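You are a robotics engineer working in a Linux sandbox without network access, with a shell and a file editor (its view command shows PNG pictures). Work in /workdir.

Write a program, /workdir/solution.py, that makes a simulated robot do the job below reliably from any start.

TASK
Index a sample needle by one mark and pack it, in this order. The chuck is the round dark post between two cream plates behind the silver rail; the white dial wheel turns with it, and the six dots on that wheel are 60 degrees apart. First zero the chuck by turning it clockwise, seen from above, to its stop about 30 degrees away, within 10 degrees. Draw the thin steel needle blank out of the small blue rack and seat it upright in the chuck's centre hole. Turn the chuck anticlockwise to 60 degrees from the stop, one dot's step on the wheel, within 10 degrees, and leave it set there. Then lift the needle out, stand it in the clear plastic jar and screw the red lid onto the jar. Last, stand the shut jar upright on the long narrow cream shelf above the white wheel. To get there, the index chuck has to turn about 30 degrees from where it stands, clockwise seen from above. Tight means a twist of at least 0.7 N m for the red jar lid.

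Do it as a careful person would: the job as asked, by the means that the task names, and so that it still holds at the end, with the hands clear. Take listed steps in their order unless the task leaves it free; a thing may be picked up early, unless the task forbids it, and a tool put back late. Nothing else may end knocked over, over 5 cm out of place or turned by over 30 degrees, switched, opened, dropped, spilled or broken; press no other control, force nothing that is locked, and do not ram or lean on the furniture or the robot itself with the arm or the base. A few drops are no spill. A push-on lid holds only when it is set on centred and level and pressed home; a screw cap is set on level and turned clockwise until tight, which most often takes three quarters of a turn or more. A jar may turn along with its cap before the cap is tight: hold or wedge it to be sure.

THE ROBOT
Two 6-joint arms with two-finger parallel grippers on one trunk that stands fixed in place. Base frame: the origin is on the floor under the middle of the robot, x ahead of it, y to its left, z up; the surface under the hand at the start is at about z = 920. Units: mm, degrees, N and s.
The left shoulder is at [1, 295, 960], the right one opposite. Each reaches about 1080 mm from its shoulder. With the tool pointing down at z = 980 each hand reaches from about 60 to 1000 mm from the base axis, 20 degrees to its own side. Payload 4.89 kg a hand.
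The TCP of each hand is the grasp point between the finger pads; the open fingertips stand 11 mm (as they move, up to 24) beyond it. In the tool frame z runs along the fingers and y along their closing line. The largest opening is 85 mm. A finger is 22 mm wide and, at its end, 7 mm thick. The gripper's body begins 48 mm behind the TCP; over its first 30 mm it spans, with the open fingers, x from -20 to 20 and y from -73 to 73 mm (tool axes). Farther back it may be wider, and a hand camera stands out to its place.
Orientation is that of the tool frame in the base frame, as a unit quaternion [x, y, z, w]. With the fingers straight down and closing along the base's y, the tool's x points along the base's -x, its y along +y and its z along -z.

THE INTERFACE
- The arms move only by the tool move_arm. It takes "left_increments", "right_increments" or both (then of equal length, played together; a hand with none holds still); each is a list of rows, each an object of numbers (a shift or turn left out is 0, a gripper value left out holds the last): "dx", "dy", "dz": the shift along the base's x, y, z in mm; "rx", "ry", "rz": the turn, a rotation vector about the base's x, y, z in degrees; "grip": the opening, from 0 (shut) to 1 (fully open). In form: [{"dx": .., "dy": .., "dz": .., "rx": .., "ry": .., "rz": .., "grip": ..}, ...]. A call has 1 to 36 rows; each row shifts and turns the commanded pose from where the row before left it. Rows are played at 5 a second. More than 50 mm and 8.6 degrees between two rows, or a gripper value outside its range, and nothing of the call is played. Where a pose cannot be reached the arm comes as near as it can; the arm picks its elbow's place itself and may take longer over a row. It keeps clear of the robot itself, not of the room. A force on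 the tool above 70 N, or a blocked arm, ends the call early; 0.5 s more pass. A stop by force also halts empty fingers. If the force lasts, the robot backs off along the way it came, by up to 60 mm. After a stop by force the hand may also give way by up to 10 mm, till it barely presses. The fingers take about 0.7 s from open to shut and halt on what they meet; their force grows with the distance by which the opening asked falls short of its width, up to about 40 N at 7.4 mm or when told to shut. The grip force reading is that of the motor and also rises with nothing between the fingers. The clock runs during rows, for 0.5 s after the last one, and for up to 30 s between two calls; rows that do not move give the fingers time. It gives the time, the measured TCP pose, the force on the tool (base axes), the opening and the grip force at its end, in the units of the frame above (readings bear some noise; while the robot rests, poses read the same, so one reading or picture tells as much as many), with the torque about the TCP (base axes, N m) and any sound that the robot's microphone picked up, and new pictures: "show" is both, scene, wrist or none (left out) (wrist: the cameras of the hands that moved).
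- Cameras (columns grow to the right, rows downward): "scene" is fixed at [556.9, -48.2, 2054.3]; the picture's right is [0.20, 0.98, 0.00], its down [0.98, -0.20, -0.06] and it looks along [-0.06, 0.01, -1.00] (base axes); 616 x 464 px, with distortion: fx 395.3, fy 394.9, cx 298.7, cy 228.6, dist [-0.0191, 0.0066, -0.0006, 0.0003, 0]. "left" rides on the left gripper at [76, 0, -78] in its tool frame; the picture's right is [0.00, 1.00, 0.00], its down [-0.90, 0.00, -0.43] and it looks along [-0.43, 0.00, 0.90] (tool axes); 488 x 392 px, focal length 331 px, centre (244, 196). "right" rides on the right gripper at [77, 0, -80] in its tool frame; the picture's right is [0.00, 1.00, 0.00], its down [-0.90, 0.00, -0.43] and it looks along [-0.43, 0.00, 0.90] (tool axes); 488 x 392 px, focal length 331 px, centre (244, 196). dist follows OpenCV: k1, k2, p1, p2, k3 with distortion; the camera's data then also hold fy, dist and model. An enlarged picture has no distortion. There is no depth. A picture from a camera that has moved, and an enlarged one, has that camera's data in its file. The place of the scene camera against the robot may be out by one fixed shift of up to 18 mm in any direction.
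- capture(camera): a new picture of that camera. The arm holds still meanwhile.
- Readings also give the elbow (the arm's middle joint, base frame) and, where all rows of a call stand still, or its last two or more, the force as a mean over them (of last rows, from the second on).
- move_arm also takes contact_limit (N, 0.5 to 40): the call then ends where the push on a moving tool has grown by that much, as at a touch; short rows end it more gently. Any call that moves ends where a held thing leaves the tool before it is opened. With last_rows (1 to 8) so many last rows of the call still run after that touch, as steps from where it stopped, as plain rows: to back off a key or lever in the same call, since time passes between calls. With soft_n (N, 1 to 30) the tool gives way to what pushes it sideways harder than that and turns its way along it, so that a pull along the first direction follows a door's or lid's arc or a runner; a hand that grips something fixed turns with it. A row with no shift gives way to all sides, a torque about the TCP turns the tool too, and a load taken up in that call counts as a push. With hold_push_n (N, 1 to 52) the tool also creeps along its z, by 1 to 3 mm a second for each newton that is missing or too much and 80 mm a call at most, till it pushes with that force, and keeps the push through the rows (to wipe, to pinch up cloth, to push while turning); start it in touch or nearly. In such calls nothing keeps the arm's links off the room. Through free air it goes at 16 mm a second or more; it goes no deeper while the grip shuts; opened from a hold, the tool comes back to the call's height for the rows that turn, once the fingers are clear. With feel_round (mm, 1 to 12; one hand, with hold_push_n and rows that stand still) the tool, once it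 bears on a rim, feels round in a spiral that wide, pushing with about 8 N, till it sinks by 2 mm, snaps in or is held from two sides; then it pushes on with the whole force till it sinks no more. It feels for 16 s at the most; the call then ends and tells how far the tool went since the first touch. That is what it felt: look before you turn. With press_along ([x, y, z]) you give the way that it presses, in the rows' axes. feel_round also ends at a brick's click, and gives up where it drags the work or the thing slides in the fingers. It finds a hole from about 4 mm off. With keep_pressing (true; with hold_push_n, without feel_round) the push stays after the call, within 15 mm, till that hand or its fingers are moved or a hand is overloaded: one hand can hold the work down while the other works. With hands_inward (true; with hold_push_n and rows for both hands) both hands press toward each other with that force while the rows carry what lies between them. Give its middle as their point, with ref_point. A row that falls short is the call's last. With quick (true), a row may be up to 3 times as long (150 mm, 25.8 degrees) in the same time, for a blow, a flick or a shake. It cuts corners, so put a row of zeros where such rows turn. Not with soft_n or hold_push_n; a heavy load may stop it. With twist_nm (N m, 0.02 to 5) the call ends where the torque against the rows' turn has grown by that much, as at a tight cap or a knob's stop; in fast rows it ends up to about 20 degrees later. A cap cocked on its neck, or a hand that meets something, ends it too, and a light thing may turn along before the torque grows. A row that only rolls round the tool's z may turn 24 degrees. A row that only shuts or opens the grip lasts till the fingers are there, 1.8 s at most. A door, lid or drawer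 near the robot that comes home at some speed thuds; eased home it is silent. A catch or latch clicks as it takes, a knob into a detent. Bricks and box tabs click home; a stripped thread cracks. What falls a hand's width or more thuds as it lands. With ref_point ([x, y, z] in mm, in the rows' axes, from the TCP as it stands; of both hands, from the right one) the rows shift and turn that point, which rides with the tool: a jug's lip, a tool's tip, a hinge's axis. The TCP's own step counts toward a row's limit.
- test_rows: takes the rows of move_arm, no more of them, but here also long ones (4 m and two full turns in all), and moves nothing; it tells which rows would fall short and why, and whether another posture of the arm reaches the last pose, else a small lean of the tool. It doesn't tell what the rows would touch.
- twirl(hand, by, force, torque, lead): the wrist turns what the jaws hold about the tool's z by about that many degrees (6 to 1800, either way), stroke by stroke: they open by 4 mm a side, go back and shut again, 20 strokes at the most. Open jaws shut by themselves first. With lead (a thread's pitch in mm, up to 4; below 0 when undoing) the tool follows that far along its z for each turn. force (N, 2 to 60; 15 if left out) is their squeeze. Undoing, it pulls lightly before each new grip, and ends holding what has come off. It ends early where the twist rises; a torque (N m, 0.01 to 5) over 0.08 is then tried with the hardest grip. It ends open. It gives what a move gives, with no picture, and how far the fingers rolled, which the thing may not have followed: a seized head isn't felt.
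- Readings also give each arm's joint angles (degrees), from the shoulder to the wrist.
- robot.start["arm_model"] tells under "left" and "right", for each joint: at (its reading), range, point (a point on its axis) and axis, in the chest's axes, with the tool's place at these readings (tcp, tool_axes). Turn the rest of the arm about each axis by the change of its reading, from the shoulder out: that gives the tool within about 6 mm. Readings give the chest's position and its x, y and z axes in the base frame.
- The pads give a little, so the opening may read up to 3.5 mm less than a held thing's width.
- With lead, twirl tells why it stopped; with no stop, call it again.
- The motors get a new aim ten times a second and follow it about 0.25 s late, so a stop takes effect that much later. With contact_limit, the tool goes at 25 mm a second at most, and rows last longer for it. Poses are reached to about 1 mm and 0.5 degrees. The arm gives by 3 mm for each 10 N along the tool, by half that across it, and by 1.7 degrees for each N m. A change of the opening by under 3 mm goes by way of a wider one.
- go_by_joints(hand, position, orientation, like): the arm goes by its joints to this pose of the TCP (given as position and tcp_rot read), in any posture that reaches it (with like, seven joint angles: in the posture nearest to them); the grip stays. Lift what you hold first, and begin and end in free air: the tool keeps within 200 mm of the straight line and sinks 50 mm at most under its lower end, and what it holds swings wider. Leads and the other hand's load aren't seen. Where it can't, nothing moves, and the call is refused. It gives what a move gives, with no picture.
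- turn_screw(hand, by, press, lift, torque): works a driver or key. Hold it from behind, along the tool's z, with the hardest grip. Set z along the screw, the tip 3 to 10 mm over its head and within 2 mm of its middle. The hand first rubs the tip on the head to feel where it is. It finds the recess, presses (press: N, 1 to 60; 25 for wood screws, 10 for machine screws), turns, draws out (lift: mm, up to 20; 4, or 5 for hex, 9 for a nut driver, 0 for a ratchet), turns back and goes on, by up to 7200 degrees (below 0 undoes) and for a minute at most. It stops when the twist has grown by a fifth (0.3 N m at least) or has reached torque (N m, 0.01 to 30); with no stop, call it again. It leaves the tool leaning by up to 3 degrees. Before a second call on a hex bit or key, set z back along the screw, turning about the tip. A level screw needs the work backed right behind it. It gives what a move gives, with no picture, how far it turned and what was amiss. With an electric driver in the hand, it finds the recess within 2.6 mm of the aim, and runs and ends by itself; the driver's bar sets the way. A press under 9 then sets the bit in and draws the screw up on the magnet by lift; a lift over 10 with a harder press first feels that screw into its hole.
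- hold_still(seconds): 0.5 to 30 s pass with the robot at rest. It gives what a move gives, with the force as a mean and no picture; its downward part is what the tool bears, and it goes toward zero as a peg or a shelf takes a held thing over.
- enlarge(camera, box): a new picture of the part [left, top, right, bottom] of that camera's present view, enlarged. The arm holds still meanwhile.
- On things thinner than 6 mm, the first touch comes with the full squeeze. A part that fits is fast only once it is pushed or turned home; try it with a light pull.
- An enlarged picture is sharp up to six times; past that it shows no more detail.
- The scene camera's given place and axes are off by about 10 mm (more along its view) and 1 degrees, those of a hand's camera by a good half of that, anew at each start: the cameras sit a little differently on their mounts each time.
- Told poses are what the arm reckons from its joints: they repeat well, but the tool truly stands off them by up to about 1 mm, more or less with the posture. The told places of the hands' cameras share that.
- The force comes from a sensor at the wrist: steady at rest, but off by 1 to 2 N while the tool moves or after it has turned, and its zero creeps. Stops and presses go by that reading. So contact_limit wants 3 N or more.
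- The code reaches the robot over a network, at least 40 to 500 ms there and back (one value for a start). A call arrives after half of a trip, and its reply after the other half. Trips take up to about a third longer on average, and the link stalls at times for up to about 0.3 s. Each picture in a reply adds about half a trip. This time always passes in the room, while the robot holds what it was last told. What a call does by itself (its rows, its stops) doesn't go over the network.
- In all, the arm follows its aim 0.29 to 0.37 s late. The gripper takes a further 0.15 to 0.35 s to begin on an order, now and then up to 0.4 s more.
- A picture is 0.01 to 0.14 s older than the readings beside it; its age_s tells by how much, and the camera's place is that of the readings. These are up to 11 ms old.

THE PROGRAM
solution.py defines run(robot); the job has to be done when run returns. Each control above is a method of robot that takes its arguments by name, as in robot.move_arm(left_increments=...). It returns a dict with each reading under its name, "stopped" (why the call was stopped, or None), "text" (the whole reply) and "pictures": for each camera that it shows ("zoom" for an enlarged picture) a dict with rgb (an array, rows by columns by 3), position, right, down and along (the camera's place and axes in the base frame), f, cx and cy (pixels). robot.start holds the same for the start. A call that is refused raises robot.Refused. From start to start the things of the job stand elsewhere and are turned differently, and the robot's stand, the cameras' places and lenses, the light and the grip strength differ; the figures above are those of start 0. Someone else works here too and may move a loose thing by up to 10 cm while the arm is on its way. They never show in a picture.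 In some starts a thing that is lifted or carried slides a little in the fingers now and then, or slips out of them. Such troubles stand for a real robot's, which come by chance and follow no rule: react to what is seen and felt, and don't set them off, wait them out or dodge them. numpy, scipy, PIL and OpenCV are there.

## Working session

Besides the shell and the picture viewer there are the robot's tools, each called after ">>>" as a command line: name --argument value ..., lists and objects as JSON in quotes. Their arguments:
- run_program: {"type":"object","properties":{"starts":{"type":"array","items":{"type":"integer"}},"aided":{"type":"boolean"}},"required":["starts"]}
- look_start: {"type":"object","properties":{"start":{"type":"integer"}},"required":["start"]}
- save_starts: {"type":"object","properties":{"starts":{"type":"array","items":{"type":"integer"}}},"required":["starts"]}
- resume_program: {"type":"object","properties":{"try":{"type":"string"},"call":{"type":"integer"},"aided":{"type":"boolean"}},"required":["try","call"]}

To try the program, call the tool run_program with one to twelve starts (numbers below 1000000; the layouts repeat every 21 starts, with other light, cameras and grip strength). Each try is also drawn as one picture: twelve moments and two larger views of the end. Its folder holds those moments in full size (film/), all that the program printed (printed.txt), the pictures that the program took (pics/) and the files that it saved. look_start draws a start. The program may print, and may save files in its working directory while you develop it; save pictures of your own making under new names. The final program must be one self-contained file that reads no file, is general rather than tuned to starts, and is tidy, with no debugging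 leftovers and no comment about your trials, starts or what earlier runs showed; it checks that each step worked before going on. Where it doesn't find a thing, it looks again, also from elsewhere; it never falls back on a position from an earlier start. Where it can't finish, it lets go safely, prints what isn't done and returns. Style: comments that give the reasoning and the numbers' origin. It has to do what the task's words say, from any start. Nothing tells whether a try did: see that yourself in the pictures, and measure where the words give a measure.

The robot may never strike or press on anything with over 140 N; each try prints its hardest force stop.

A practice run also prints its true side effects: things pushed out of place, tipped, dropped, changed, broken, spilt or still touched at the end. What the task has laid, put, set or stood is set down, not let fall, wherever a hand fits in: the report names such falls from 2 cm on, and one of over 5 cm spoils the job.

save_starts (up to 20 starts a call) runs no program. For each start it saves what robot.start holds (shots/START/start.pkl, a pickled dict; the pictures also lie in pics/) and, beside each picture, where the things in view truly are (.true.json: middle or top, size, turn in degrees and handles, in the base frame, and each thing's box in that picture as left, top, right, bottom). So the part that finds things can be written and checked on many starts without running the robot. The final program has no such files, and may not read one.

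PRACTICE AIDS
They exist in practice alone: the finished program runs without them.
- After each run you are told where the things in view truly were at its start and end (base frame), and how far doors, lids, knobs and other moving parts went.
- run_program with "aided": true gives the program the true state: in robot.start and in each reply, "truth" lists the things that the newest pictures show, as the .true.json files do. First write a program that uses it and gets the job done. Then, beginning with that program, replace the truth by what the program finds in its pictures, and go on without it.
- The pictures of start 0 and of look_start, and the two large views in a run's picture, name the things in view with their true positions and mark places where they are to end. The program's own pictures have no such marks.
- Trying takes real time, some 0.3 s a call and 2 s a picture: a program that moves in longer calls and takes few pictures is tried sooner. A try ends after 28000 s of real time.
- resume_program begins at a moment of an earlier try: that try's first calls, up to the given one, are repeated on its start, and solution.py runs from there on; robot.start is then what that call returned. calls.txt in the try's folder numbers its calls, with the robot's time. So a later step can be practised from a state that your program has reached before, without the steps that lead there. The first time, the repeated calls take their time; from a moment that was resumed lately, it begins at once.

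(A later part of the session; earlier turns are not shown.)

```bash
cd /workdir && ls -la . dev runs && cat dev/p1_vision.py
```

```text
.:
total 32
drwxr-xr-x  7 agent agent 4096 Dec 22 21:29 .
drwxr-xr-x 22 root  root  4096 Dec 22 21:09 ..
drwxr-xr-x  3 agent agent 4096 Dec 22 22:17 dev
drwxr-xr-x  2 agent agent 4096 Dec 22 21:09 pics
drwxr-xr-x  9 agent agent 4096 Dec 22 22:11 runs
drwxr-xr-x 23 agent agent 4096 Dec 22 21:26 shots
-rw-r--r--  1 agent agent  984 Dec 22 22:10 solution.py
drwxr-xr-x  3 agent agent 4096 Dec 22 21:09 start0

dev:
total 11688
drwxr-xr-x 3 agent agent    4096 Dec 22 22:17 .
drwxr-xr-x 7 agent agent    4096 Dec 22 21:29 ..
drwxr-xr-x 2 agent agent    4096 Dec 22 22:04 __pycache__
-rw-r--r-- 1 agent agent    2678 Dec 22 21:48 ba.py
-rw-r--r-- 1 agent agent    1549 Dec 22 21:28 geo.py
-rw-r--r-- 1 agent agent     685 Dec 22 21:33 k1.py
-rw-r--r-- 1 agent agent    1826 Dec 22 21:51 k2.py
-rw-r--r-- 1 agent agent     959 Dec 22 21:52 k3.py
-rw-r--r-- 1 agent agent    3651 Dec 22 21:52 kin.py
-rwxr-xr-x 1 agent agent     141 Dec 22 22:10 lg.sh
-rw-r--r-- 1 agent agent    2478 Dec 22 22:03 lib.py
-rw-r--r-- 1 agent agent 1568200 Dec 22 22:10 m.png
-rw-r--r-- 1 agent agent 3653195 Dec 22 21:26 m0.png
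-rw-r--r-- 1 agent agent 3681441 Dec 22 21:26 m1.png
-rw-r--r-- 1 agent agent 1272898 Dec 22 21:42 m2.png
-rw-r--r-- 1 agent agent 1710803 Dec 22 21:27 m3.png
-rw-r--r-- 1 agent agent   16274 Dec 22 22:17 p1_vision.py
-rw-r--r-- 1 agent agent     488 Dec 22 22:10 show.py
-rw-r--r-- 1 agent agent     433 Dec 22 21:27 t2.py
-rw-r--r-- 1 agent agent     864 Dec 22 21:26 truths.py
-rw-r--r-- 1 agent agent    1831 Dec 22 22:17 tv1.py

runs:
total 36
drwxr-xr-x 9 agent agent 4096 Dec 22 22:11 .
drwxr-xr-x 7 agent agent 4096 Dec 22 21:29 ..
drwxr-xr-x 4 agent agent 4096 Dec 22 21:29 003_start12
drwxr-xr-x 4 agent agent 4096 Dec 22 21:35 004_start12
drwxr-xr-x 4 agent agent 4096 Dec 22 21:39 005_start12
drwxr-xr-x 4 agent agent 4096 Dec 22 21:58 006_start12
drwxr-xr-x 4 agent agent 4096 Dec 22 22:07 007_start1
drwxr-xr-x 4 agent agent 4096 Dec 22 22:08 007_start4
drwxr-xr-x 4 agent agent 4096 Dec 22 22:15 008_start4
"""Index a sample needle by one mark and pack it.

The right hand does the work, because only it reaches over the chuck with its fingers straight down.
The left hand holds the jar while the lid is screwed on. Every thing is measured from close by just
before it is gripped, since it may have been moved, and every step is checked by sight or by feel.

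Units are mm, degrees, N and N m, in the base frame unless a comment says otherwise.
"""
import cv2
import numpy as np
from scipy.ndimage import gaussian_filter1d, maximum_filter
from scipy.optimize import least_squares
from scipy.spatial.transform import Rotation

# Sizes of the things, measured in the hand cameras' pictures and by touch.
BENCH = 920.0                      # height of the bench, from the robot's description
CHUCK_TOP = BENCH + 119.0
BORE_RADIUS, BORE_DEPTH = 2.75, 40.0
SCREW_CIRCLE, SCREW_RADIUS = 18.0, 5.0     # three screws on the chuck's top show how it is turned
PLATE_TOP, PLATE_OFFSET = BENCH + 126.0, 57.0
RAIL_TOP = BENCH + 45.0
SHELF_TOP = BENCH + 158.0          # the shelf is 400 by 80
NEEDLE_LENGTH, NEEDLE_RADIUS = 120.0, 1.5
RACK_SIZE = np.array([100.0, 40.0, 45.0])
RACK_HOLES, RACK_DEPTH = (-35.0, -11.7, 11.7, 35.0), 39.0
JAR_RADIUS, JAR_HEIGHT, JAR_FLOOR = 30.0, 148.0, 4.0
RING_RADIUS, RING_THICKNESS, RING_HEIGHT = 25.5, 2.0, 130.0     # the red ring round the jar's neck
LID_RADIUS, LID_THICKNESS = 25.5, 15.0
LID_HEIGHT = 144.0                 # middle of the tight lid over the jar's foot

X, Y, Z = np.eye(3)


class Trouble(Exception):
    """A step did not go as it should."""


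class Slipped(Trouble):
    """The thing in the hand has left it."""


# ---------------------------------------------------------------- geometry

def unit(vector):
    return vector / np.linalg.norm(vector)


def turn(axis, degrees):
    return Rotation.from_rotvec(np.asarray(axis) * degrees, degrees=True).as_matrix()


def swing(start, end):
    """The smallest rotation that takes one direction to another."""
    return Rotation.align_vectors([unit(end)], [unit(start)])[0].as_matrix()


def heading(degrees):
    """Level unit vector(s), anticlockwise from the base's x."""
    angle = np.radians(degrees)
    return np.stack([np.cos(angle), np.sin(angle), np.zeros_like(angle)], axis=-1)


def bearing(vector):
    return np.degrees(np.arctan2(vector[1], vector[0]))


def wrap(degrees, period=360.0):
    return (degrees + period / 2) % period - period / 2


def at_height(point, z):
    return np.array([point[0], point[1], z])


def apart(a, b):
    """Distance seen from above."""
    return np.hypot(a[0] - b[0], a[1] - b[1])


def tool(yaw=0.0, lean=0.0, roll=0.0):
    """Tool axes: fingers down, then leaned to point toward `yaw`. With no roll the camera trails."""
    return turn(Z, yaw) @ turn(Y, -lean) @ np.diag([-1.0, 1.0, -1.0]) @ turn(Z, roll)


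def level_grid(middle, reach, step, yaw=0.0):
    """A square of points in a level plane; the first index runs along `yaw`, the second to its left."""
    span = np.arange(-reach, reach + step / 2, step)
    return middle + span[:, None, None] * heading(yaw) + span[None, :, None] * heading(yaw + 90.0)


# ---------------------------------------------------------------- pictures

class View:
    """A hand camera's picture. `mount` corrects the told camera: a shift and a turn in its own axes."""

    def __init__(self, picture, mount=(0.0,) * 6):
        told = np.column_stack([picture[name] for name in ("right", "down", "along")])
        self.picture = picture
        self.origin = picture["position"] + told @ mount[:3]
        self.axes = told @ turn(mount[3:], 1.0)
        self.focal, self.centre = picture["f"], np.array([picture["cx"], picture["cy"]])

    def project(self, points):
        local = (points - self.origin) @ self.axes
        return self.centre + self.focal * local[..., :2] / np.maximum(local[..., 2:], 1e-3)

    def on_level(self, pixel, z):
        """The point at height z that a pixel shows."""
        ray = self.axes @ np.append((pixel - self.centre) / self.focal, 1.0)
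        return self.origin + ray * (z - self.origin[2]) / ray[2]

    def sample(self, image, points, outside=0.0):
        """The image's values at a two-way array of points. Pixel middles lie at half numbers."""
        pixels = np.clip(self.project(points) - 0.5, -9, 9999).astype(np.float32)
        return cv2.remap(image, pixels, None, cv2.INTER_LINEAR, borderValue=outside)

    def colours(self):
        return cv2.split(cv2.GaussianBlur(np.asarray(self.picture["rgb"], np.float32), (0, 0), 0.7))

    def shade(self):
        """Log brightness, so that contrasts don't depend on the light; the 12 tames grain in the dark."""
        return np.log(sum(self.colours()) / 3 + 12)

    def paleness(self):
        """0 for the dark bench, which fills most of any picture, and 1 for the brightest things."""
        grey = sum(self.colours()) / 3
        dark, bright = np.percentile(grey, [40, 96])
        return np.clip((grey - dark) / max(bright - dark, 30), 0, 1).astype(np.float32)

    def redness(self):
        red, green, blue = self.colours()
        return np.clip((red - np.maximum(green, blue)) / (red + 30) / 0.3, 0, 1)

    def blueness(self):
        red, green, blue = self.colours()
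        return (blue - (2 * red + green) / 3) / (blue + 30)


def band_mean(image, step, inner, outer):
    """For each cell of a plan, the mean between two radii round it."""
    size = int(outer / step) + 1
    radius = np.hypot(*np.mgrid[-size:size + 1, -size:size + 1]) * step
    kernel = ((radius >= inner) & (radius <= outer)).astype(np.float32)
    return cv2.filter2D(image, -1, kernel / kernel.sum())


def patch_mean(image, step, offset, size):
    """For each cell of a plan, the mean over a rectangle that lies `offset` from it."""
    blurred = cv2.blur(image, tuple(int(side / step) | 1 for side in size[::-1]))
    return np.roll(blurred, [-round(part / step) for part in offset], (0, 1))


def peak(score):
    return np.unravel_index(np.argmax(score), score.shape)


def peaks(score, spacing, count):
    cells = np.argwhere(score == maximum_filter(score, spacing))
    return [tuple(cell) for cell in cells[np.argsort(-score[tuple(cells.T)])[:count]]]


def falling_edge(view, image, middle, inner, outer):
    """On 72 spokes from `middle`: where the image falls most steeply, and by how much."""
    radii = np.linspace(inner, outer, 61)
    spokes = middle + heading(np.arange(0.0, 360, 5))[:, None] * radii[:, None]
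    fall = -gaussian_filter1d(view.sample(image, spokes, np.nan), 2.0, axis=1, order=1, mode="nearest")
    fall = np.nan_to_num(fall)
    return spokes[np.arange(72), fall.argmax(axis=1)], fall.max(axis=1)


def find_shelf(view):
    """Middle of the shelf's top and the machine's yaw: a pale 400 by 80 strip with dark round it."""
    pale, step, best = view.paleness(), 2.0, (0.45, None)
    for yaw in np.arange(-20.0, 20.5, 1.0):
        grid = level_grid(view.on_level(view.centre, SHELF_TOP), 420, step, yaw)
        plan = view.sample(pale, grid)
        # The far edge is sharp. The near one runs into the shelf's front face, so that band lies farther off.
        score = (0.6 * patch_mean(plan, step, (0, 0), (76, 390)) + 0.4 * patch_mean(plan, step, (34, 0), (10, 390))
                 - 0.5 * patch_mean(plan, step, (46, 0), (10, 390)) - 0.3 * patch_mean(plan, step, (-74, 0), (10, 390))
                 - 0.1 * sum(patch_mean(plan, step, (0, end), (70, 12)) for end in (-212, 212)))
        if score.max() > best[0]:
            best = score.max(), (grid[peak(score)], yaw)
    return best[1]


def find_plate_pairs(view, yaw):
    """Likely places of the chuck, best first: between two pale bars 70 long that end side by side."""
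    step = 2.0
    grid = level_grid(view.on_level(view.centre, PLATE_TOP), 400, step, yaw)
    plan = view.sample(view.paleness(), grid)
    bars = [patch_mean(plan, step, (0, side * PLATE_OFFSET), (66, 10))
            - 0.4 * patch_mean(plan, step, (46, side * PLATE_OFFSET), (14, 10))
            - 0.4 * patch_mean(plan, step, (0, side * (PLATE_OFFSET + 36)), (66, 10))
            - 0.3 * patch_mean(plan, step, (-45, 0), (14, 40)) for side in (-1, 1)]
    return [at_height(grid[cell], CHUCK_TOP) for cell in peaks(np.minimum(*bars), 31, 3)]


def find_rail(view, chuck, yaw):
    """Middle of the silver rail in front of the chuck."""
    line = at_height(chuck, RAIL_TOP) - np.arange(70.0, 160.0)[:, None] * heading(yaw)
    across = np.arange(-30.0, 31.0, 5.0)[:, None] * heading(yaw + 90)
    pale = view.sample(view.paleness(), line[:, None] + across).mean(axis=1)
    return line[np.argmax(np.convolve(pale, np.hanning(70), "same"))]


def read_screws(view, bore):
    """The screws' bearing from the bore (it repeats every 120), and how well the weakest stands out."""
    bearings, spokes, shade = np.arange(360.0), heading(np.arange(0.0, 360, 15)), view.shade()
    heads = (bore + SCREW_CIRCLE * heading(bearings))[:, None]
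    inside, outside, beyond = (view.sample(shade, heads + spokes * (SCREW_RADIUS + d)) for d in (-0.8, 0.8, 2.4))
    # A head has an edge all round it and plain metal beyond; the root keeps one glint from counting much.
    edge = (np.sqrt(abs(inside - outside)) - np.sqrt(abs(outside - beyond))).mean(axis=1)
    edge = gaussian_filter1d(edge, 2.0, mode="wrap").reshape(3, 120)
    best = edge.sum(axis=0).argmax()
    return float(best), edge[:, best].min()


def find_bore(view, near, reach):
    """The chuck's hole: a black spot with three screws round it."""
    step, shade = 0.4, view.shade()
    grid = level_grid(near, reach + 6, step)
    plan = view.sample(shade, grid, float(np.median(shade)))
    spot = band_mean(plan, step, BORE_RADIUS + 0.8, BORE_RADIUS + 2.4) - band_mean(plan, step, 0, BORE_RADIUS - 0.5)
    best = (0.08, None)
    for cell in peaks(spot, 15, 12):
        rim, _ = falling_edge(view, -shade, grid[cell], 1.2, 4.4)
        fit = least_squares(lambda p: np.hypot(*(rim[:, :2] - p[:2]).T) - p[2], [*grid[cell][:2], BORE_RADIUS],
                            loss="cauchy", f_scale=0.15)
        bore = at_height(fit.x, near[2])
        clarity = read_screws(view, bore)[1]
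        if abs(fit.x[2] - BORE_RADIUS) < 0.7 and np.median(abs(fit.fun)) < 0.25 and clarity > best[0]:
            best = clarity, bore
    return best[1]


def fit_mount(sights):
    """The camera's true seat on the hand, and the bore, from (picture, pixel of the bore) pairs.

    Each term is divided by its expected error: the mount's as the robot's description gives it,
    1 mm for the chuck's height and 0.3 mm for the told pose of the hand.
    """
    def misfit(guess):
        mount, bore = guess[:6], guess[6:]
        terms = [mount[:3] / 4.0, mount[3:] / 0.4, [bore[2] - CHUCK_TOP]]
        for picture, pixel in sights:
            view = View(picture, mount)
            terms.append((view.project(bore) - pixel) * np.linalg.norm(bore - view.origin) / view.focal / 0.3)
        return np.concatenate(terms)

    picture, pixel = sights[-1]
    fit = least_squares(misfit, np.append(np.zeros(6), View(picture).on_level(pixel, CHUCK_TOP)))
    return fit.x[:6], fit.x[6:], 0.3 * abs(fit.fun[7:]).max()


def find_red_round(view, near, reach, radius, thickness, hollow):
    """Middle of a level red disc or ring whose middle is at the height of `near`."""
    step, red = 1.0, view.redness()
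    grid = level_grid(near, reach + radius + 12, step)
    plan = view.sample(red, grid)
    if hollow:
        score = band_mean(plan, step, radius - 3, radius) - np.maximum(
            band_mean(plan, step, radius - 9, radius - 5), band_mean(plan, step, radius + 2, radius + 6))
    else:
        score = band_mean(plan, step, 0, radius) - band_mean(plan, step, radius + 3, radius + 10)
    for cell in peaks(score, 21, 3):
        if score[cell] < (0.2 if hollow else 0.45):
            break
        rim, fall = falling_edge(view, red, grid[cell], radius - 5, radius + 4 + thickness / 2)
        rim = rim[fall > 0.2 * np.percentile(fall, 80)]

        def misfit(guess):
            # The outline is that of the upper or the lower edge, each as the camera sees it on this level.
            gaps = []
            for rise in (-thickness / 2, thickness / 2):
                scale = 1 / (1 - rise / (view.origin[2] - near[2]))
                seen = view.origin[:2] + (guess[:2] - view.origin[:2]) * scale
                gaps.append(np.hypot(*(rim[:, :2] - seen).T) - guess[2] * scale)
            return np.minimum(*gaps)

        fit = least_squares(misfit, [*grid[cell][:2], radius], loss="cauchy", f_scale=0.4)
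        if np.sum(abs(fit.fun) < 1.0) >= 42 and abs(fit.x[2] - radius) < 2.0:
            return at_height(fit.x, near[2])
    return None


def find_open_jar(view, near, reach):
    """The jar's foot. The clear plastic hardly shows, so it is found by the red ring on its neck."""
    ring = find_red_round(view, at_height(near, BENCH + RING_HEIGHT), reach, RING_RADIUS, RING_THICKNESS, True)
    return None if ring is None else at_height(ring, BENCH)


def find_shut_jar(view, near, reach):
    lid = find_red_round(view, at_height(near, BENCH + LID_HEIGHT), reach, LID_RADIUS, LID_THICKNESS, False)
    return None if lid is None else at_height(lid, BENCH)


def find_lid(view, near, reach):
    lid = find_red_round(view, at_height(near, BENCH + LID_THICKNESS / 2), reach, LID_RADIUS, LID_THICKNESS, False)
    return None if lid is None else at_height(lid, BENCH)


def find_rack(view, near, reach):
    """(x, y, yaw) of the rack: a box of its size is fitted to the outline of a blue patch."""
    blue = cv2.morphologyEx((view.blueness() > 0.27).astype(np.uint8), cv2.MORPH_CLOSE, np.ones((5, 5)))
    # Opening takes off the needle, which mirrors the rack's blue.
    blue = cv2.morphologyEx(blue, cv2.MORPH_OPEN, cv2.getStructuringElement(cv2.MORPH_ELLIPSE, (7, 7)))
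    corners = np.array([[x, y, z] for x in (-0.5, 0.5) for y in (-0.5, 0.5) for z in (0, 1)]) * RACK_SIZE
    ways = heading(np.arange(0.0, 360, 7.5))[:, :2].T
    outlines = cv2.findContours(blue, cv2.RETR_EXTERNAL, cv2.CHAIN_APPROX_NONE)[0]
    for outline in sorted(outlines, key=cv2.contourArea, reverse=True)[:4]:
        pixels = outline[:, 0] + 0.5
        first = view.on_level(pixels.mean(axis=0), BENCH + RACK_SIZE[2] / 2)
        if apart(first, near) > reach:
            continue
        extent = (pixels @ ways).max(axis=0) + 0.5
        per_pixel = np.linalg.norm(first - view.origin) / view.focal

        def misfit(pose):
            seen = view.project(at_height(pose, BENCH) + corners @ turn(Z, pose[2]).T)
            return ((seen @ ways).max(axis=0) - extent) * per_pixel

        fit = min((least_squares(misfit, [*first[:2], yaw], loss="soft_l1") for yaw in (-60, 0, 60)),
                  key=lambda result: result.cost)
        if np.mean(abs(fit.fun)) < 2.5:
            return np.array([*fit.x[:2], wrap(fit.x[2], 180)])
    return None


def trace_needle(view, start, end, start_play, end_play):
    """Look for the needle near a line, as two edges 3 mm apart that keep straight.

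    Gives the two ends, shifted across the line of sight onto the needle, and how well it stands out.
    Bare steel mirrors its surroundings, so edges of either sign count.
    """
    step, rows = 0.1, 60
    across = unit(np.cross(end - start, start - view.origin))
    half = int((max(start_play, end_play) + 4) / step)
    along = np.linspace(0, 1, rows)
    strip = start + along[:, None, None] * (end - start) + (np.arange(-half, half + 1) * step)[:, None] * across
    slope = gaussian_filter1d(view.sample(view.shade(), strip, np.nan), 1.2, axis=1, order=1)
    edge = np.sqrt(abs(np.nan_to_num(slope)) / step)
    width = round(NEEDLE_RADIUS / step)
    pair = np.minimum(np.roll(edge, width, axis=1), np.roll(edge, -width, axis=1))
    firsts, lasts = (np.arange(-int(play / step), int(play / step) + 1) for play in (start_play, end_play))
    cells = np.rint(firsts[:, None, None] * (1 - along) + lasts[:, None] * along).astype(int) + half
    score = np.minimum(pair, 0.9)[np.arange(rows), cells].mean(axis=2)
    i, j = peak(score)
    return start + firsts[i] * step * across, end + lasts[j] * step * across, score[i, j] - np.median(score)
```

```bash
cd /workdir && cat dev/lib.py && cat dev/geo.py dev/truths.py dev/show.py dev/lg.sh && cat dev/kin.py && cat solution.py
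```

```text
import numpy as np, cv2, time
T0=time.time()
from scipy.spatial.transform import Rotation as Rot
def turn(axis,deg): return Rot.from_rotvec(np.array(axis,float)*deg,degrees=True).as_matrix()
X,Y,Z=np.eye(3)
DOWN=np.diag([-1.,1,-1])
def tool(yaw=0,lean=0,roll=0): return turn(Z,yaw)@turn(Y,-lean)@DOWN@turn(Z,roll)
np.set_printoptions(precision=2,suppress=True,linewidth=200)
class Rig:
    def __init__(s,robot):
        s.robot=robot;s.state=robot.start;s.truth={};s.note(robot.start)
    def note(s,r):
        for t in r.get('truth',[]) or []: s.truth[t['name']]=t
    def call(s,name,**k):
        r=getattr(s.robot,name)(**k);s.note(r)
        if 'left_position' in r: s.state=r
        return r
KNOWN=('t','stopped','text','truth','pictures','chest position','chest axes')
class Hand:
    def __init__(s,rig,side): s.rig=rig;s.side=side
    def get(s,k): return np.array(s.rig.state[f'{s.side}_{k}'],float)
    @property
    def p(s): return s.get('position')
    @property
    def R(s): return Rot.from_quat(s.get('tcp_rot')).as_matrix()
    def log(s,tag,r):
        extra={k:v for k,v in r.items() if k not in KNOWN and not k.startswith(('left_','right_')) and "joints allow" not in k and "stopped" not in k}
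        print(f"[{time.time()-T0:.0f}] {r.get('t')} {s.side[0]} {tag} p{s.p} F{s.get('wrist_force')} M{s.get('moment')} o{s.get('opening')} g{s.get('grip_force')} q{s.get('joint angles').round()} {r['stopped'] or ''} {extra or ''}")
    def rows(s,rows,tag='',**k):
        r=s.rig.call('move_arm',**{s.side+'_increments':rows},**k);s.log(tag,r);return r
    def go(s,p=None,R=None,opening=None,step=35,deg=7,rest=1,**k):
        p=s.p if p is None else np.array(p,float);R=s.R if R is None else R
        d=p-s.p;w=Rot.from_matrix(R@s.R.T).as_rotvec(degrees=True)
        n=min(34,int(max(np.linalg.norm(d)/step,np.linalg.norm(w)/deg))+1)
        rows=[dict(zip(['dx','dy','dz','rx','ry','rz'],map(float,np.r_[d,w]/n))) for i in range(n)]+[{'dx':0}]*rest
        if opening is not None: rows[0]['grip']=opening/85
        return s.rows(rows,f'go{p}',**k)
    def grip(s,o,**k): return s.rows([{'grip':o/85},{'dx':0},{'dx':0}],f'grip{o}',**k)
    def zoom(s,p,mm):
        c=s.p+s.R@[77,0,-80];q=s.R.T@(np.array(p)-c);z=q@[-.431,0,.902]
        u=244+331*q[1]/z;v=196+331*(q@[-.902,0,-.431])/z;h=331*mm/z/2;w=h*488/392
        box=[int(max(0,u-w)),int(max(0,v-h)),int(min(488,u+w)),int(min(392,v+h))]
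        return s.rig.call('enlarge',camera=s.side,box=box)
import pickle,json,numpy as np,cv2
from PIL import Image
def cam(s,c='scene'): return pickle.load(open(f'/workdir/shots/{s}/start.pkl','rb'))['pictures'][c]
def load(path):
    d=json.load(open(path.replace('.png','.json')))
    d={k:(np.array(v) if isinstance(v,list) else v) for k,v in d.items()}
    d['rgb']=np.array(Image.open(path).convert('RGB')); return d
def ray(c,u,v):
    K=np.array([[c['f'],0,c['cx']],[0,c.get('fy',c['f']),c['cy']],[0,0,1.]])
    x,y=cv2.undistortPoints(np.array([[[u,v]]],float),K,np.array(c.get('dist',np.zeros(5)),float)).ravel()
    d=c['along']+x*c['right']+y*c['down']; return np.array(c['position'],float),d/np.linalg.norm(d)
def tri(*rays):
    A=np.zeros((3,3));b=np.zeros(3)
    for o,d in rays:
        P=np.eye(3)-np.outer(d,d);A+=P;b+=P@o
    p=np.linalg.solve(A,b)
    return p.round(1),[round(float(np.linalg.norm(np.cross(p-o,d))),1) for o,d in rays]
def onz(r,z):
    o,d=r; return (o+d*(z-o[2])/d[2]).round(1)
def proj(c,p):
    q=np.array(p)-c['position']; z=q@c['along']; return np.array([c['cx']+c['f']*(q@c['right'])/z,c['cy']+c['f']*(q@c['down'])/z]).T
def sheet(paths,out,cols=3,scale=1):
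    ims=[Image.open(p).convert('RGB') if isinstance(p,str) else Image.fromarray(p) for p in paths]
    ims=[i.resize((int(i.width*scale),int(i.height*scale)),Image.LANCZOS) for i in ims]
    w=max(i.width for i in ims);h=max(i.height for i in ims)
    W=Image.new('RGB',(w*min(cols,len(ims)),h*((len(ims)+cols-1)//cols)))
    for k,i in enumerate(ims): W.paste(i,(w*(k%cols),h*(k//cols)))
    W.save(out)
import json,glob,pickle,numpy as np
def truth(s):
    T={}
    for c in ['scene','left','right']:
        for t in json.load(open(f'/workdir/shots/{s}/pics/000_{c}.true.json'))['things']:
            n=t['name']
            if n=='needle pallet':
                n+=str(round(t['centre'][2]))
            T.setdefault(n,t)
    return T
if __name__=='__main__':
  for s in range(21):
    T=truth(s); d=pickle.load(open(f'/workdir/shots/{s}/start.pkl','rb'))
    print(s,'L',d['left_position'],'R',d['right_position'],'chest',d['chest position'],d['chest axes'][0], 'cam',d['pictures']['scene']['position'],d['pictures']['scene']['f'],d['pictures']['left']['f'])
    for n in sorted(T):
        t=T[n]
        if 'card pack' in n: continue
        print('   ',n,t.get('centre',t.get('top')),t.get('size'),t.get('yaw'),t.get('tilt'),t.get('now',''),t.get('axis',''))
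import sys,glob
from geo import *
a=sys.argv[1].split('_');run=sorted(glob.glob(f'/workdir/runs/{int(a[0]):03d}_start'+(a[1] if len(a)>1 else '*')))[0]
f=[x for x in sorted(glob.glob(run+'/pics/*.png')) if '000_' not in x]
if len(sys.argv)>2 and sys.argv[2]!='all': f=[f[i] for i in eval('np.r_['+sys.argv[2]+']') if i<len(f)]
print([x.split('/')[-1][:-4] for x in f])
sheet(f,'/workdir/dev/m.png',int(sys.argv[3]) if len(sys.argv)>3 else 4,float(sys.argv[4]) if len(sys.argv)>4 else .7)
#!/bin/bash
cat $(ls -d /workdir/runs/$1*/ | head -1)log.txt | sed 's/the commanded pose.*//; s/q\[[^]]*\]//; s/  */ /g' | cut -c1-${2:-300}
"""offline kinematics + rough clearance model"""
import pickle,numpy as np
from scipy.spatial.transform import Rotation as Rot
from scipy.optimize import least_squares
M=pickle.load(open('/workdir/shots/0/start.pkl','rb'))['arm_model']
CH=np.array([0,0,960.])
def frame(z,x):
    z=np.array(z,float);z/=np.linalg.norm(z);x=np.array(x,float);x=x-z*(x@z);x/=np.linalg.norm(x)
    return np.c_[x,np.cross(z,x),z]
DOWN=frame([0,0,-1],[-1,0,0])
def Rz(a): return Rot.from_euler('z',a,degrees=True).as_matrix()
def Ry(a): return Rot.from_euler('y',a,degrees=True).as_matrix()
def tool(yaw=0,lean=0,roll=0): return Rz(yaw)@Ry(-lean)@DOWN@Rz(roll)
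def fk(h,q,all=False):
    m=M[h];R=np.eye(3);t=np.zeros(3);pts=[];axs=[]
    for i in range(7):
        p=np.array(m['point'][i]);a=np.array(m['axis'][i])
        pts.append(R@p+t+CH);axs.append(R@a)
        Ri=Rot.from_rotvec(a*np.radians(q[i]-m['at'][i])).as_matrix()
        t=t+R@(p-Ri@p);R=R@Ri
    P=R@np.array(m['tcp'])+t+CH;T=R@np.array(m['tool_axes']).T
    return (P,T,pts,axs) if all else (P,T)
IDX=[0,1,3,4,5,6]
def ik(h,P,T,q0=None):
    q0=np.array(M[h]['at'] if q0 is None else q0,float)
    rg=np.array(M[h]['range'])[IDX]
    def res(x):
        q=q0.copy();q[IDX]=x;p,t=fk(h,q)
        return np.r_[p-P,300*Rot.from_matrix(t@T.T).as_rotvec()]
    s=least_squares(res,np.clip(q0[IDX],rg[:,0]+.1,rg[:,1]-.1),bounds=(rg[:,0],rg[:,1]),max_nfev=60)
    q=q0.copy();q[IDX]=s.x;return q,np.linalg.norm(s.fun)
def seg(a,b,r,n,name): return [(a+(b-a)*s,r,name) for s in np.linspace(0,1,n)]
def spheres(h,q,opening=85):
    P,T,p,a=fk(h,q,True);S=[]
    lat=(p[4]-p[5]);lat/=np.linalg.norm(lat)
    S+=seg(p[1],p[3]-lat*131,58,8,'upper')+seg(p[3]-lat*150,p[3],60,3,'elbow')+seg(p[3],p[4],42,12,'fore')
    w2=P-T[:,2]*242;d=(w2-p[5])/100
    S+=seg(p[4]+lat*25,p[5],44,5,'w1')+seg(p[5]-d*25,w2,44,4,'w2')+seg(w2-T[:,2]*25,P-T[:,2]*140,42,5,'w3')
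    L=[]
    for z in (-70,-90,-110,-130):
        for an in np.arange(0,360,30): L.append(((37.5*np.cos(np.radians(an)),37.5*np.sin(np.radians(an)),z),'body'))
    for y in (-15,15):
        for x,z in [(65,-85),(90,-73),(103,-98),(78,-111)]: L.append(((x,y,z),'cam'))
    for y in (-20,0,20):
        for z in (-68,-90,-110): L.append(((-58,y,z),'box'))
    o=opening/2;tip=11+13*np.sqrt(max(0,1-(opening/85)**2))
    for s in (-1,1):
        for x in (-1,1):
            for xx,yy,zz in [(11,o+7,tip),(11,o+8,tip-12),(11,o+10,tip-25),(13,o+14,tip-38),(14,o+31,tip-48),(14,o+31,tip-56),(14,68,-85)]: L.append(((x*xx,s*yy,zz),'finger'))
    S+=[(P+T@np.array(v),0,n) for v,n in L]
    return S
def world(c):
    x,y=c[0]-685,c[1]+133
    B={'table':(260,1300,-900,400,800,920),'rail':(552,615,-700,230,920,968),'plateL':(650,720,-83,-63,920,1046),'plateR':(650,720,-203,-183,920,1046),
     'pallets':(649,773,-414,-230,920,1207),'shelf':(760,840,-190,210,1064,1078),'housing':(670,765,-20,170,920,1005),'wheel':(650,672,20,116,930,1022),
     'hopper':(555,880,265,480,1150,1330),'hopperlow':(560,880,235,480,920,1150),'knobbox':(500,560,370,470,1130,1250),'ring':(900,1030,-270,-140,1285,1600),'post':(950,1090,-60,40,920,1230),'card':(383,417,297,393,920,990)}
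    return {k:(np.array(v[0::2])+[x,y,0],np.array(v[1::2])+[x,y,0]) for k,v in B.items()}
def clear(S,W,n=3):
    out={}
    for k,(lo,hi) in W.items():
        for p,r,nm in S:
            d=np.linalg.norm(np.maximum(0,np.maximum(lo-p,p-hi)))-r
            if d<out.get((k,nm),1e9): out[(k,nm)]=d
    return [(k[0]+'/'+k[1],int(v)) for k,v in sorted(out.items(),key=lambda kv:kv[1])[:n]]
def mutual(S1,S2):
    return min((int(np.linalg.norm(p-q)-r-s),a,b) for p,r,a in S1 for q,s,b in S2)
import sys,time; sys.path.insert(0,'/workdir/dev')
from lib import *
def run(robot):
    sys.stdout=open('log.txt','w',buffering=1)
    rig=Rig(robot);L=Hand(rig,'left');R=Hand(rig,'right');T=rig.truth
    def nd(): print('   ',[(T[n]['centre'],T[n]['tilt'],T[n]['yaw'],T[n]['foot_top_z'][0]) for n in ('needle jar','red jar lid')],'L',L.get('wrist_force'),L.get('moment'))
    nd()
    R.rows([{'dx':0}]*4,'feel',hold_push_n=10,feel_round=3);nd()
    for i in range(7):
        r=R.rows([{'rz':-10}]*4+[{'dx':0}]*2,'turn',hold_push_n=8,twist_nm=1.0);nd()
        if r['stopped']:break
    for k in range(3):
        R.grip(62);R.rows([{'rz':20}]*9+[{'dx':0}]*2,'back');R.grip(0);nd()
        for i in range(4):
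            r=R.rows([{'rz':-5}]*9+[{'dx':0}]*2,'turn',hold_push_n=8,twist_nm=1.0);nd()
            if r['stopped']:break
        if r['stopped']:break
    for i in range(4):
        r=R.rows([{'rz':-1.5}]*2+[{'dx':0}]*2,'more');nd()
    rig.call('capture',camera='left')
```

```bash
cd /workdir && cat dev/tv1.py; python3 dev/truths.py | head -24; for r in runs/*; do echo $r $(ls $r/pics | grep -c png); done; nproc; free -g
```

```text
from p1_vision import *
import geo,truths,time,glob
np.set_printoptions(precision=1,suppress=True,linewidth=200)
t0=time.time()
for s in range(21):
    T=truths.truth(s);out=[]
    for c in ('left','right'):
        v=View(geo.cam(s,c));near=v.on_level(v.centre-[0,60],950)
        for n,f in (('needle jar',find_open_jar),('red jar lid',find_lid),('blue needle rack',find_rack)):
            r=f(v,near,330);t=np.array(T[n]['centre'] if n in T else [380,-150,0]);t[2]=0 if 'rack' in n else 920
            out.append('-' if r is None else str((r-t).round().astype(int)[:3 if 'rack' in n else 2]))
    print(s,*out)
print(time.time()-t0)
for f in ['005_start12/pics/008','005_start12/pics/011','005_start12/pics/013','005_start12/pics/026','003_start12/pics/006','003_start12/pics/010']:
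    v=View(geo.load(f'/workdir/runs/{f}_zoom.png'));b=find_bore(v,np.array([690,-125,1039.]),40);print(b,b is not None and read_screws(v,b))
C=np.array([684.3,-133.8,1038])
for f in ['042','045','065','068','071']:
    v=View(geo.load(f'/workdir/runs/006_start12/pics/{f}_zoom.png'),np.array([.8,-1.6,.34,-.08,.46,-.31]));print(read_screws(v,C),trace_needle(v,C+Z*4,C+Z*68,3,9))
for f in ['008','011']:
    v=View(geo.load(f'/workdir/runs/005_start12/pics/{f}_zoom.png'),np.array([.8,-1.6,.34,-.08,.46,-.31]));print('none',trace_needle(v,C+Z*4,C+Z*68,3,9))
for f in ['031','034','036']:
    v=View(geo.load(f'/workdir/runs/005_start12/pics/{f}_zoom.png'),np.array([.8,-1.6,.34,-.08,.46,-.31]))
    for h in RACK_HOLES[:2]:
        C=np.array([400+h,113,965]);print(f,trace_needle(v,C+Z*4,C+Z*68,4,10))
v=View(geo.load(f'/workdir/runs/005_start12/pics/032_right.png'),np.array([.8,-1.6,.34,-.08,.46,-.31]));print(find_rack(v,C,200),[v.on_level(np.array([u-1317,w])/.9,965) for u,w in [(1436,122.5),(1466.5,117.5),(1497.5,112.5),(1528.5,107)]])
0 L [367.2, 126.4, 1278.9] R [332.4, -199.7, 1309.3] chest [-0.0, -0.0, 960.0] [1.0, -0.0002, 0.0] cam [ 556.9  -48.2 2054.3] 395.3 330.8
    blue needle rack [400.0, 169.0, 942.0] [100.0, 40.0, 45.0] 0.0 0  
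    card holder [400.0, 295.0, 950.0] [96.0, 34.0, 60.0] -90.0 0  
    index chuck [685.0, -183.0, 1006.0] None None None 30.0 [0.0, 0.0, 1.0]
    index chuck bore [685.0, -183.0, 1000.0] [5.0, 5.0] -60.0 None  
    narrow feed shelf [800.0, -40.0, 1078.0] [400.0, 80.0] -90.0 None  
    needle blank [366.0, 167.0, 986.0] [3.0, 3.0, 120.0] -90.0 3  
    needle jar [459.0, 0.0, 994.0] [60.0, 60.0, 148.0] 25.0 0  
    needle pallet1155 [711.0, -373.0, 1155.0] [180.0, 120.0, 20.0] -90.0 0  
    needle pallet1176 [710.0, -371.0, 1176.0] [180.0, 120.0, 20.0] -91.0 0  
    needle pallet1196 [711.0, -372.0, 1196.0] [180.0, 120.0, 20.0] -90.0 0  
    red jar lid [380.0, -200.0, 927.0] [51.0, 51.0, 15.0] -90.0 0  
    white index wheel [654.0, 18.0, 975.0] None None None 30.0 [1.0, 0.0, 0.0]
1 L [356.9, 152.0, 1278.2] R [351.5, -162.6, 1278.1] chest [0.2, 0.2, 960.0] [1.0, -0.0002, 0.0] cam [ 179.3  654.7 1671.2] 519.5 330.8
    blue needle rack [400.0, 204.0, 942.0] [100.0, 40.0, 45.0] 0.0 0  
    card holder [400.0, 345.0, 950.0] [96.0, 34.0, 60.0] -90.0 0  
    index chuck [685.0, -133.0, 1006.0] None None None 30.0 [0.0, 0.0, 1.0]
    index chuck bore [685.0, -133.0, 1000.0] [5.0, 5.0] -60.0 None  
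    narrow feed shelf [800.0, 10.0, 1078.0] [400.0, 80.0] -90.0 None  
    needle blank [366.0, 202.0, 986.0] [3.0, 3.0, 120.0] -90.0 3  
    needle jar [486.0, -3.0, 994.0] [60.0, 60.0, 148.0] -132.0 0  
    needle pallet1094 [710.0, -323.0, 1094.0] [180.0, 120.0, 20.0] -90.0 0  
    needle pallet1114 [711.0, -321.0, 1114.0] [180.0, 120.0, 20.0] -91.0 0  
    needle pallet1135 [710.0, -322.0, 1135.0] [180.0, 120.0, 20.0] -90.0 0  
runs/003_start12 13
runs/004_start12 3
runs/005_start12 25
runs/006_start12 26
runs/007_start1 30
runs/007_start4 30
runs/008_start4 2
2
               total        used        free      shared  buff/cache   available
Mem:               3           0           3           0           0           3
Swap:              0           0           0Traceback (most recent call last):
  File "/workdir/dev/truths.py", line 18, in <module>
    print('   ',n,t.get('centre',t.get('top')),t.get('size'),t.get('yaw'),t.get('tilt'),t.get('now',''),t.get('axis',''))
    ~~~~~^^^^^^^^^^^^^^^^^^^^^^^^^^^^^^^^^^^^^^^^^^^^^^^^^^^^^^^^^^^^^^^^^^^^^^^^^^^^^^^^^^^^^^^^^^^^^^^^^^^^^^^^^^^^^^^^
BrokenPipeError: [Errno 32] Broken pipe
```

View /workdir/start0/pics/000_scene.png

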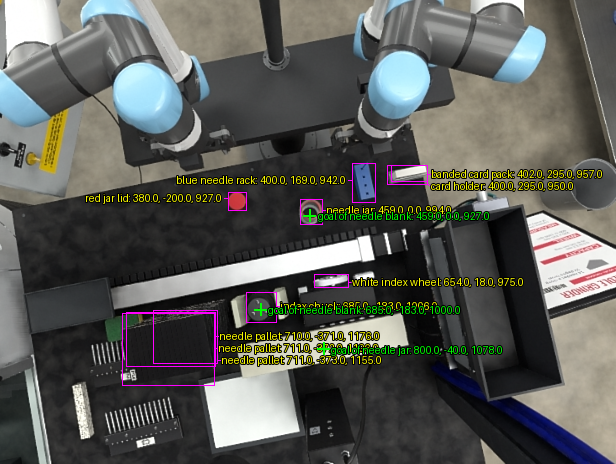

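```bash
cd /workdir/dev && python3 show.py 3 all 4 0.7; ls ../runs/003_start12 ../runs/003_start12/film
```

```text
['001_left', '003_left', '005_left', '005_scene', '006_zoom', '008_left', '009_left', '009_scene', '010_zoom', '011_right']
../runs/003_start12:
calls.txt
film
film.png
pics
printed.txt
solution.py

../runs/003_start12/film:
00_0s.png
01_0s.png
02_6s.png
03_6s.png
04_6s.png
05_8s.png
06_8s.png
07_13s.png
08_13s.png
09_13s.png
10_17s.png
11_17s.png
```

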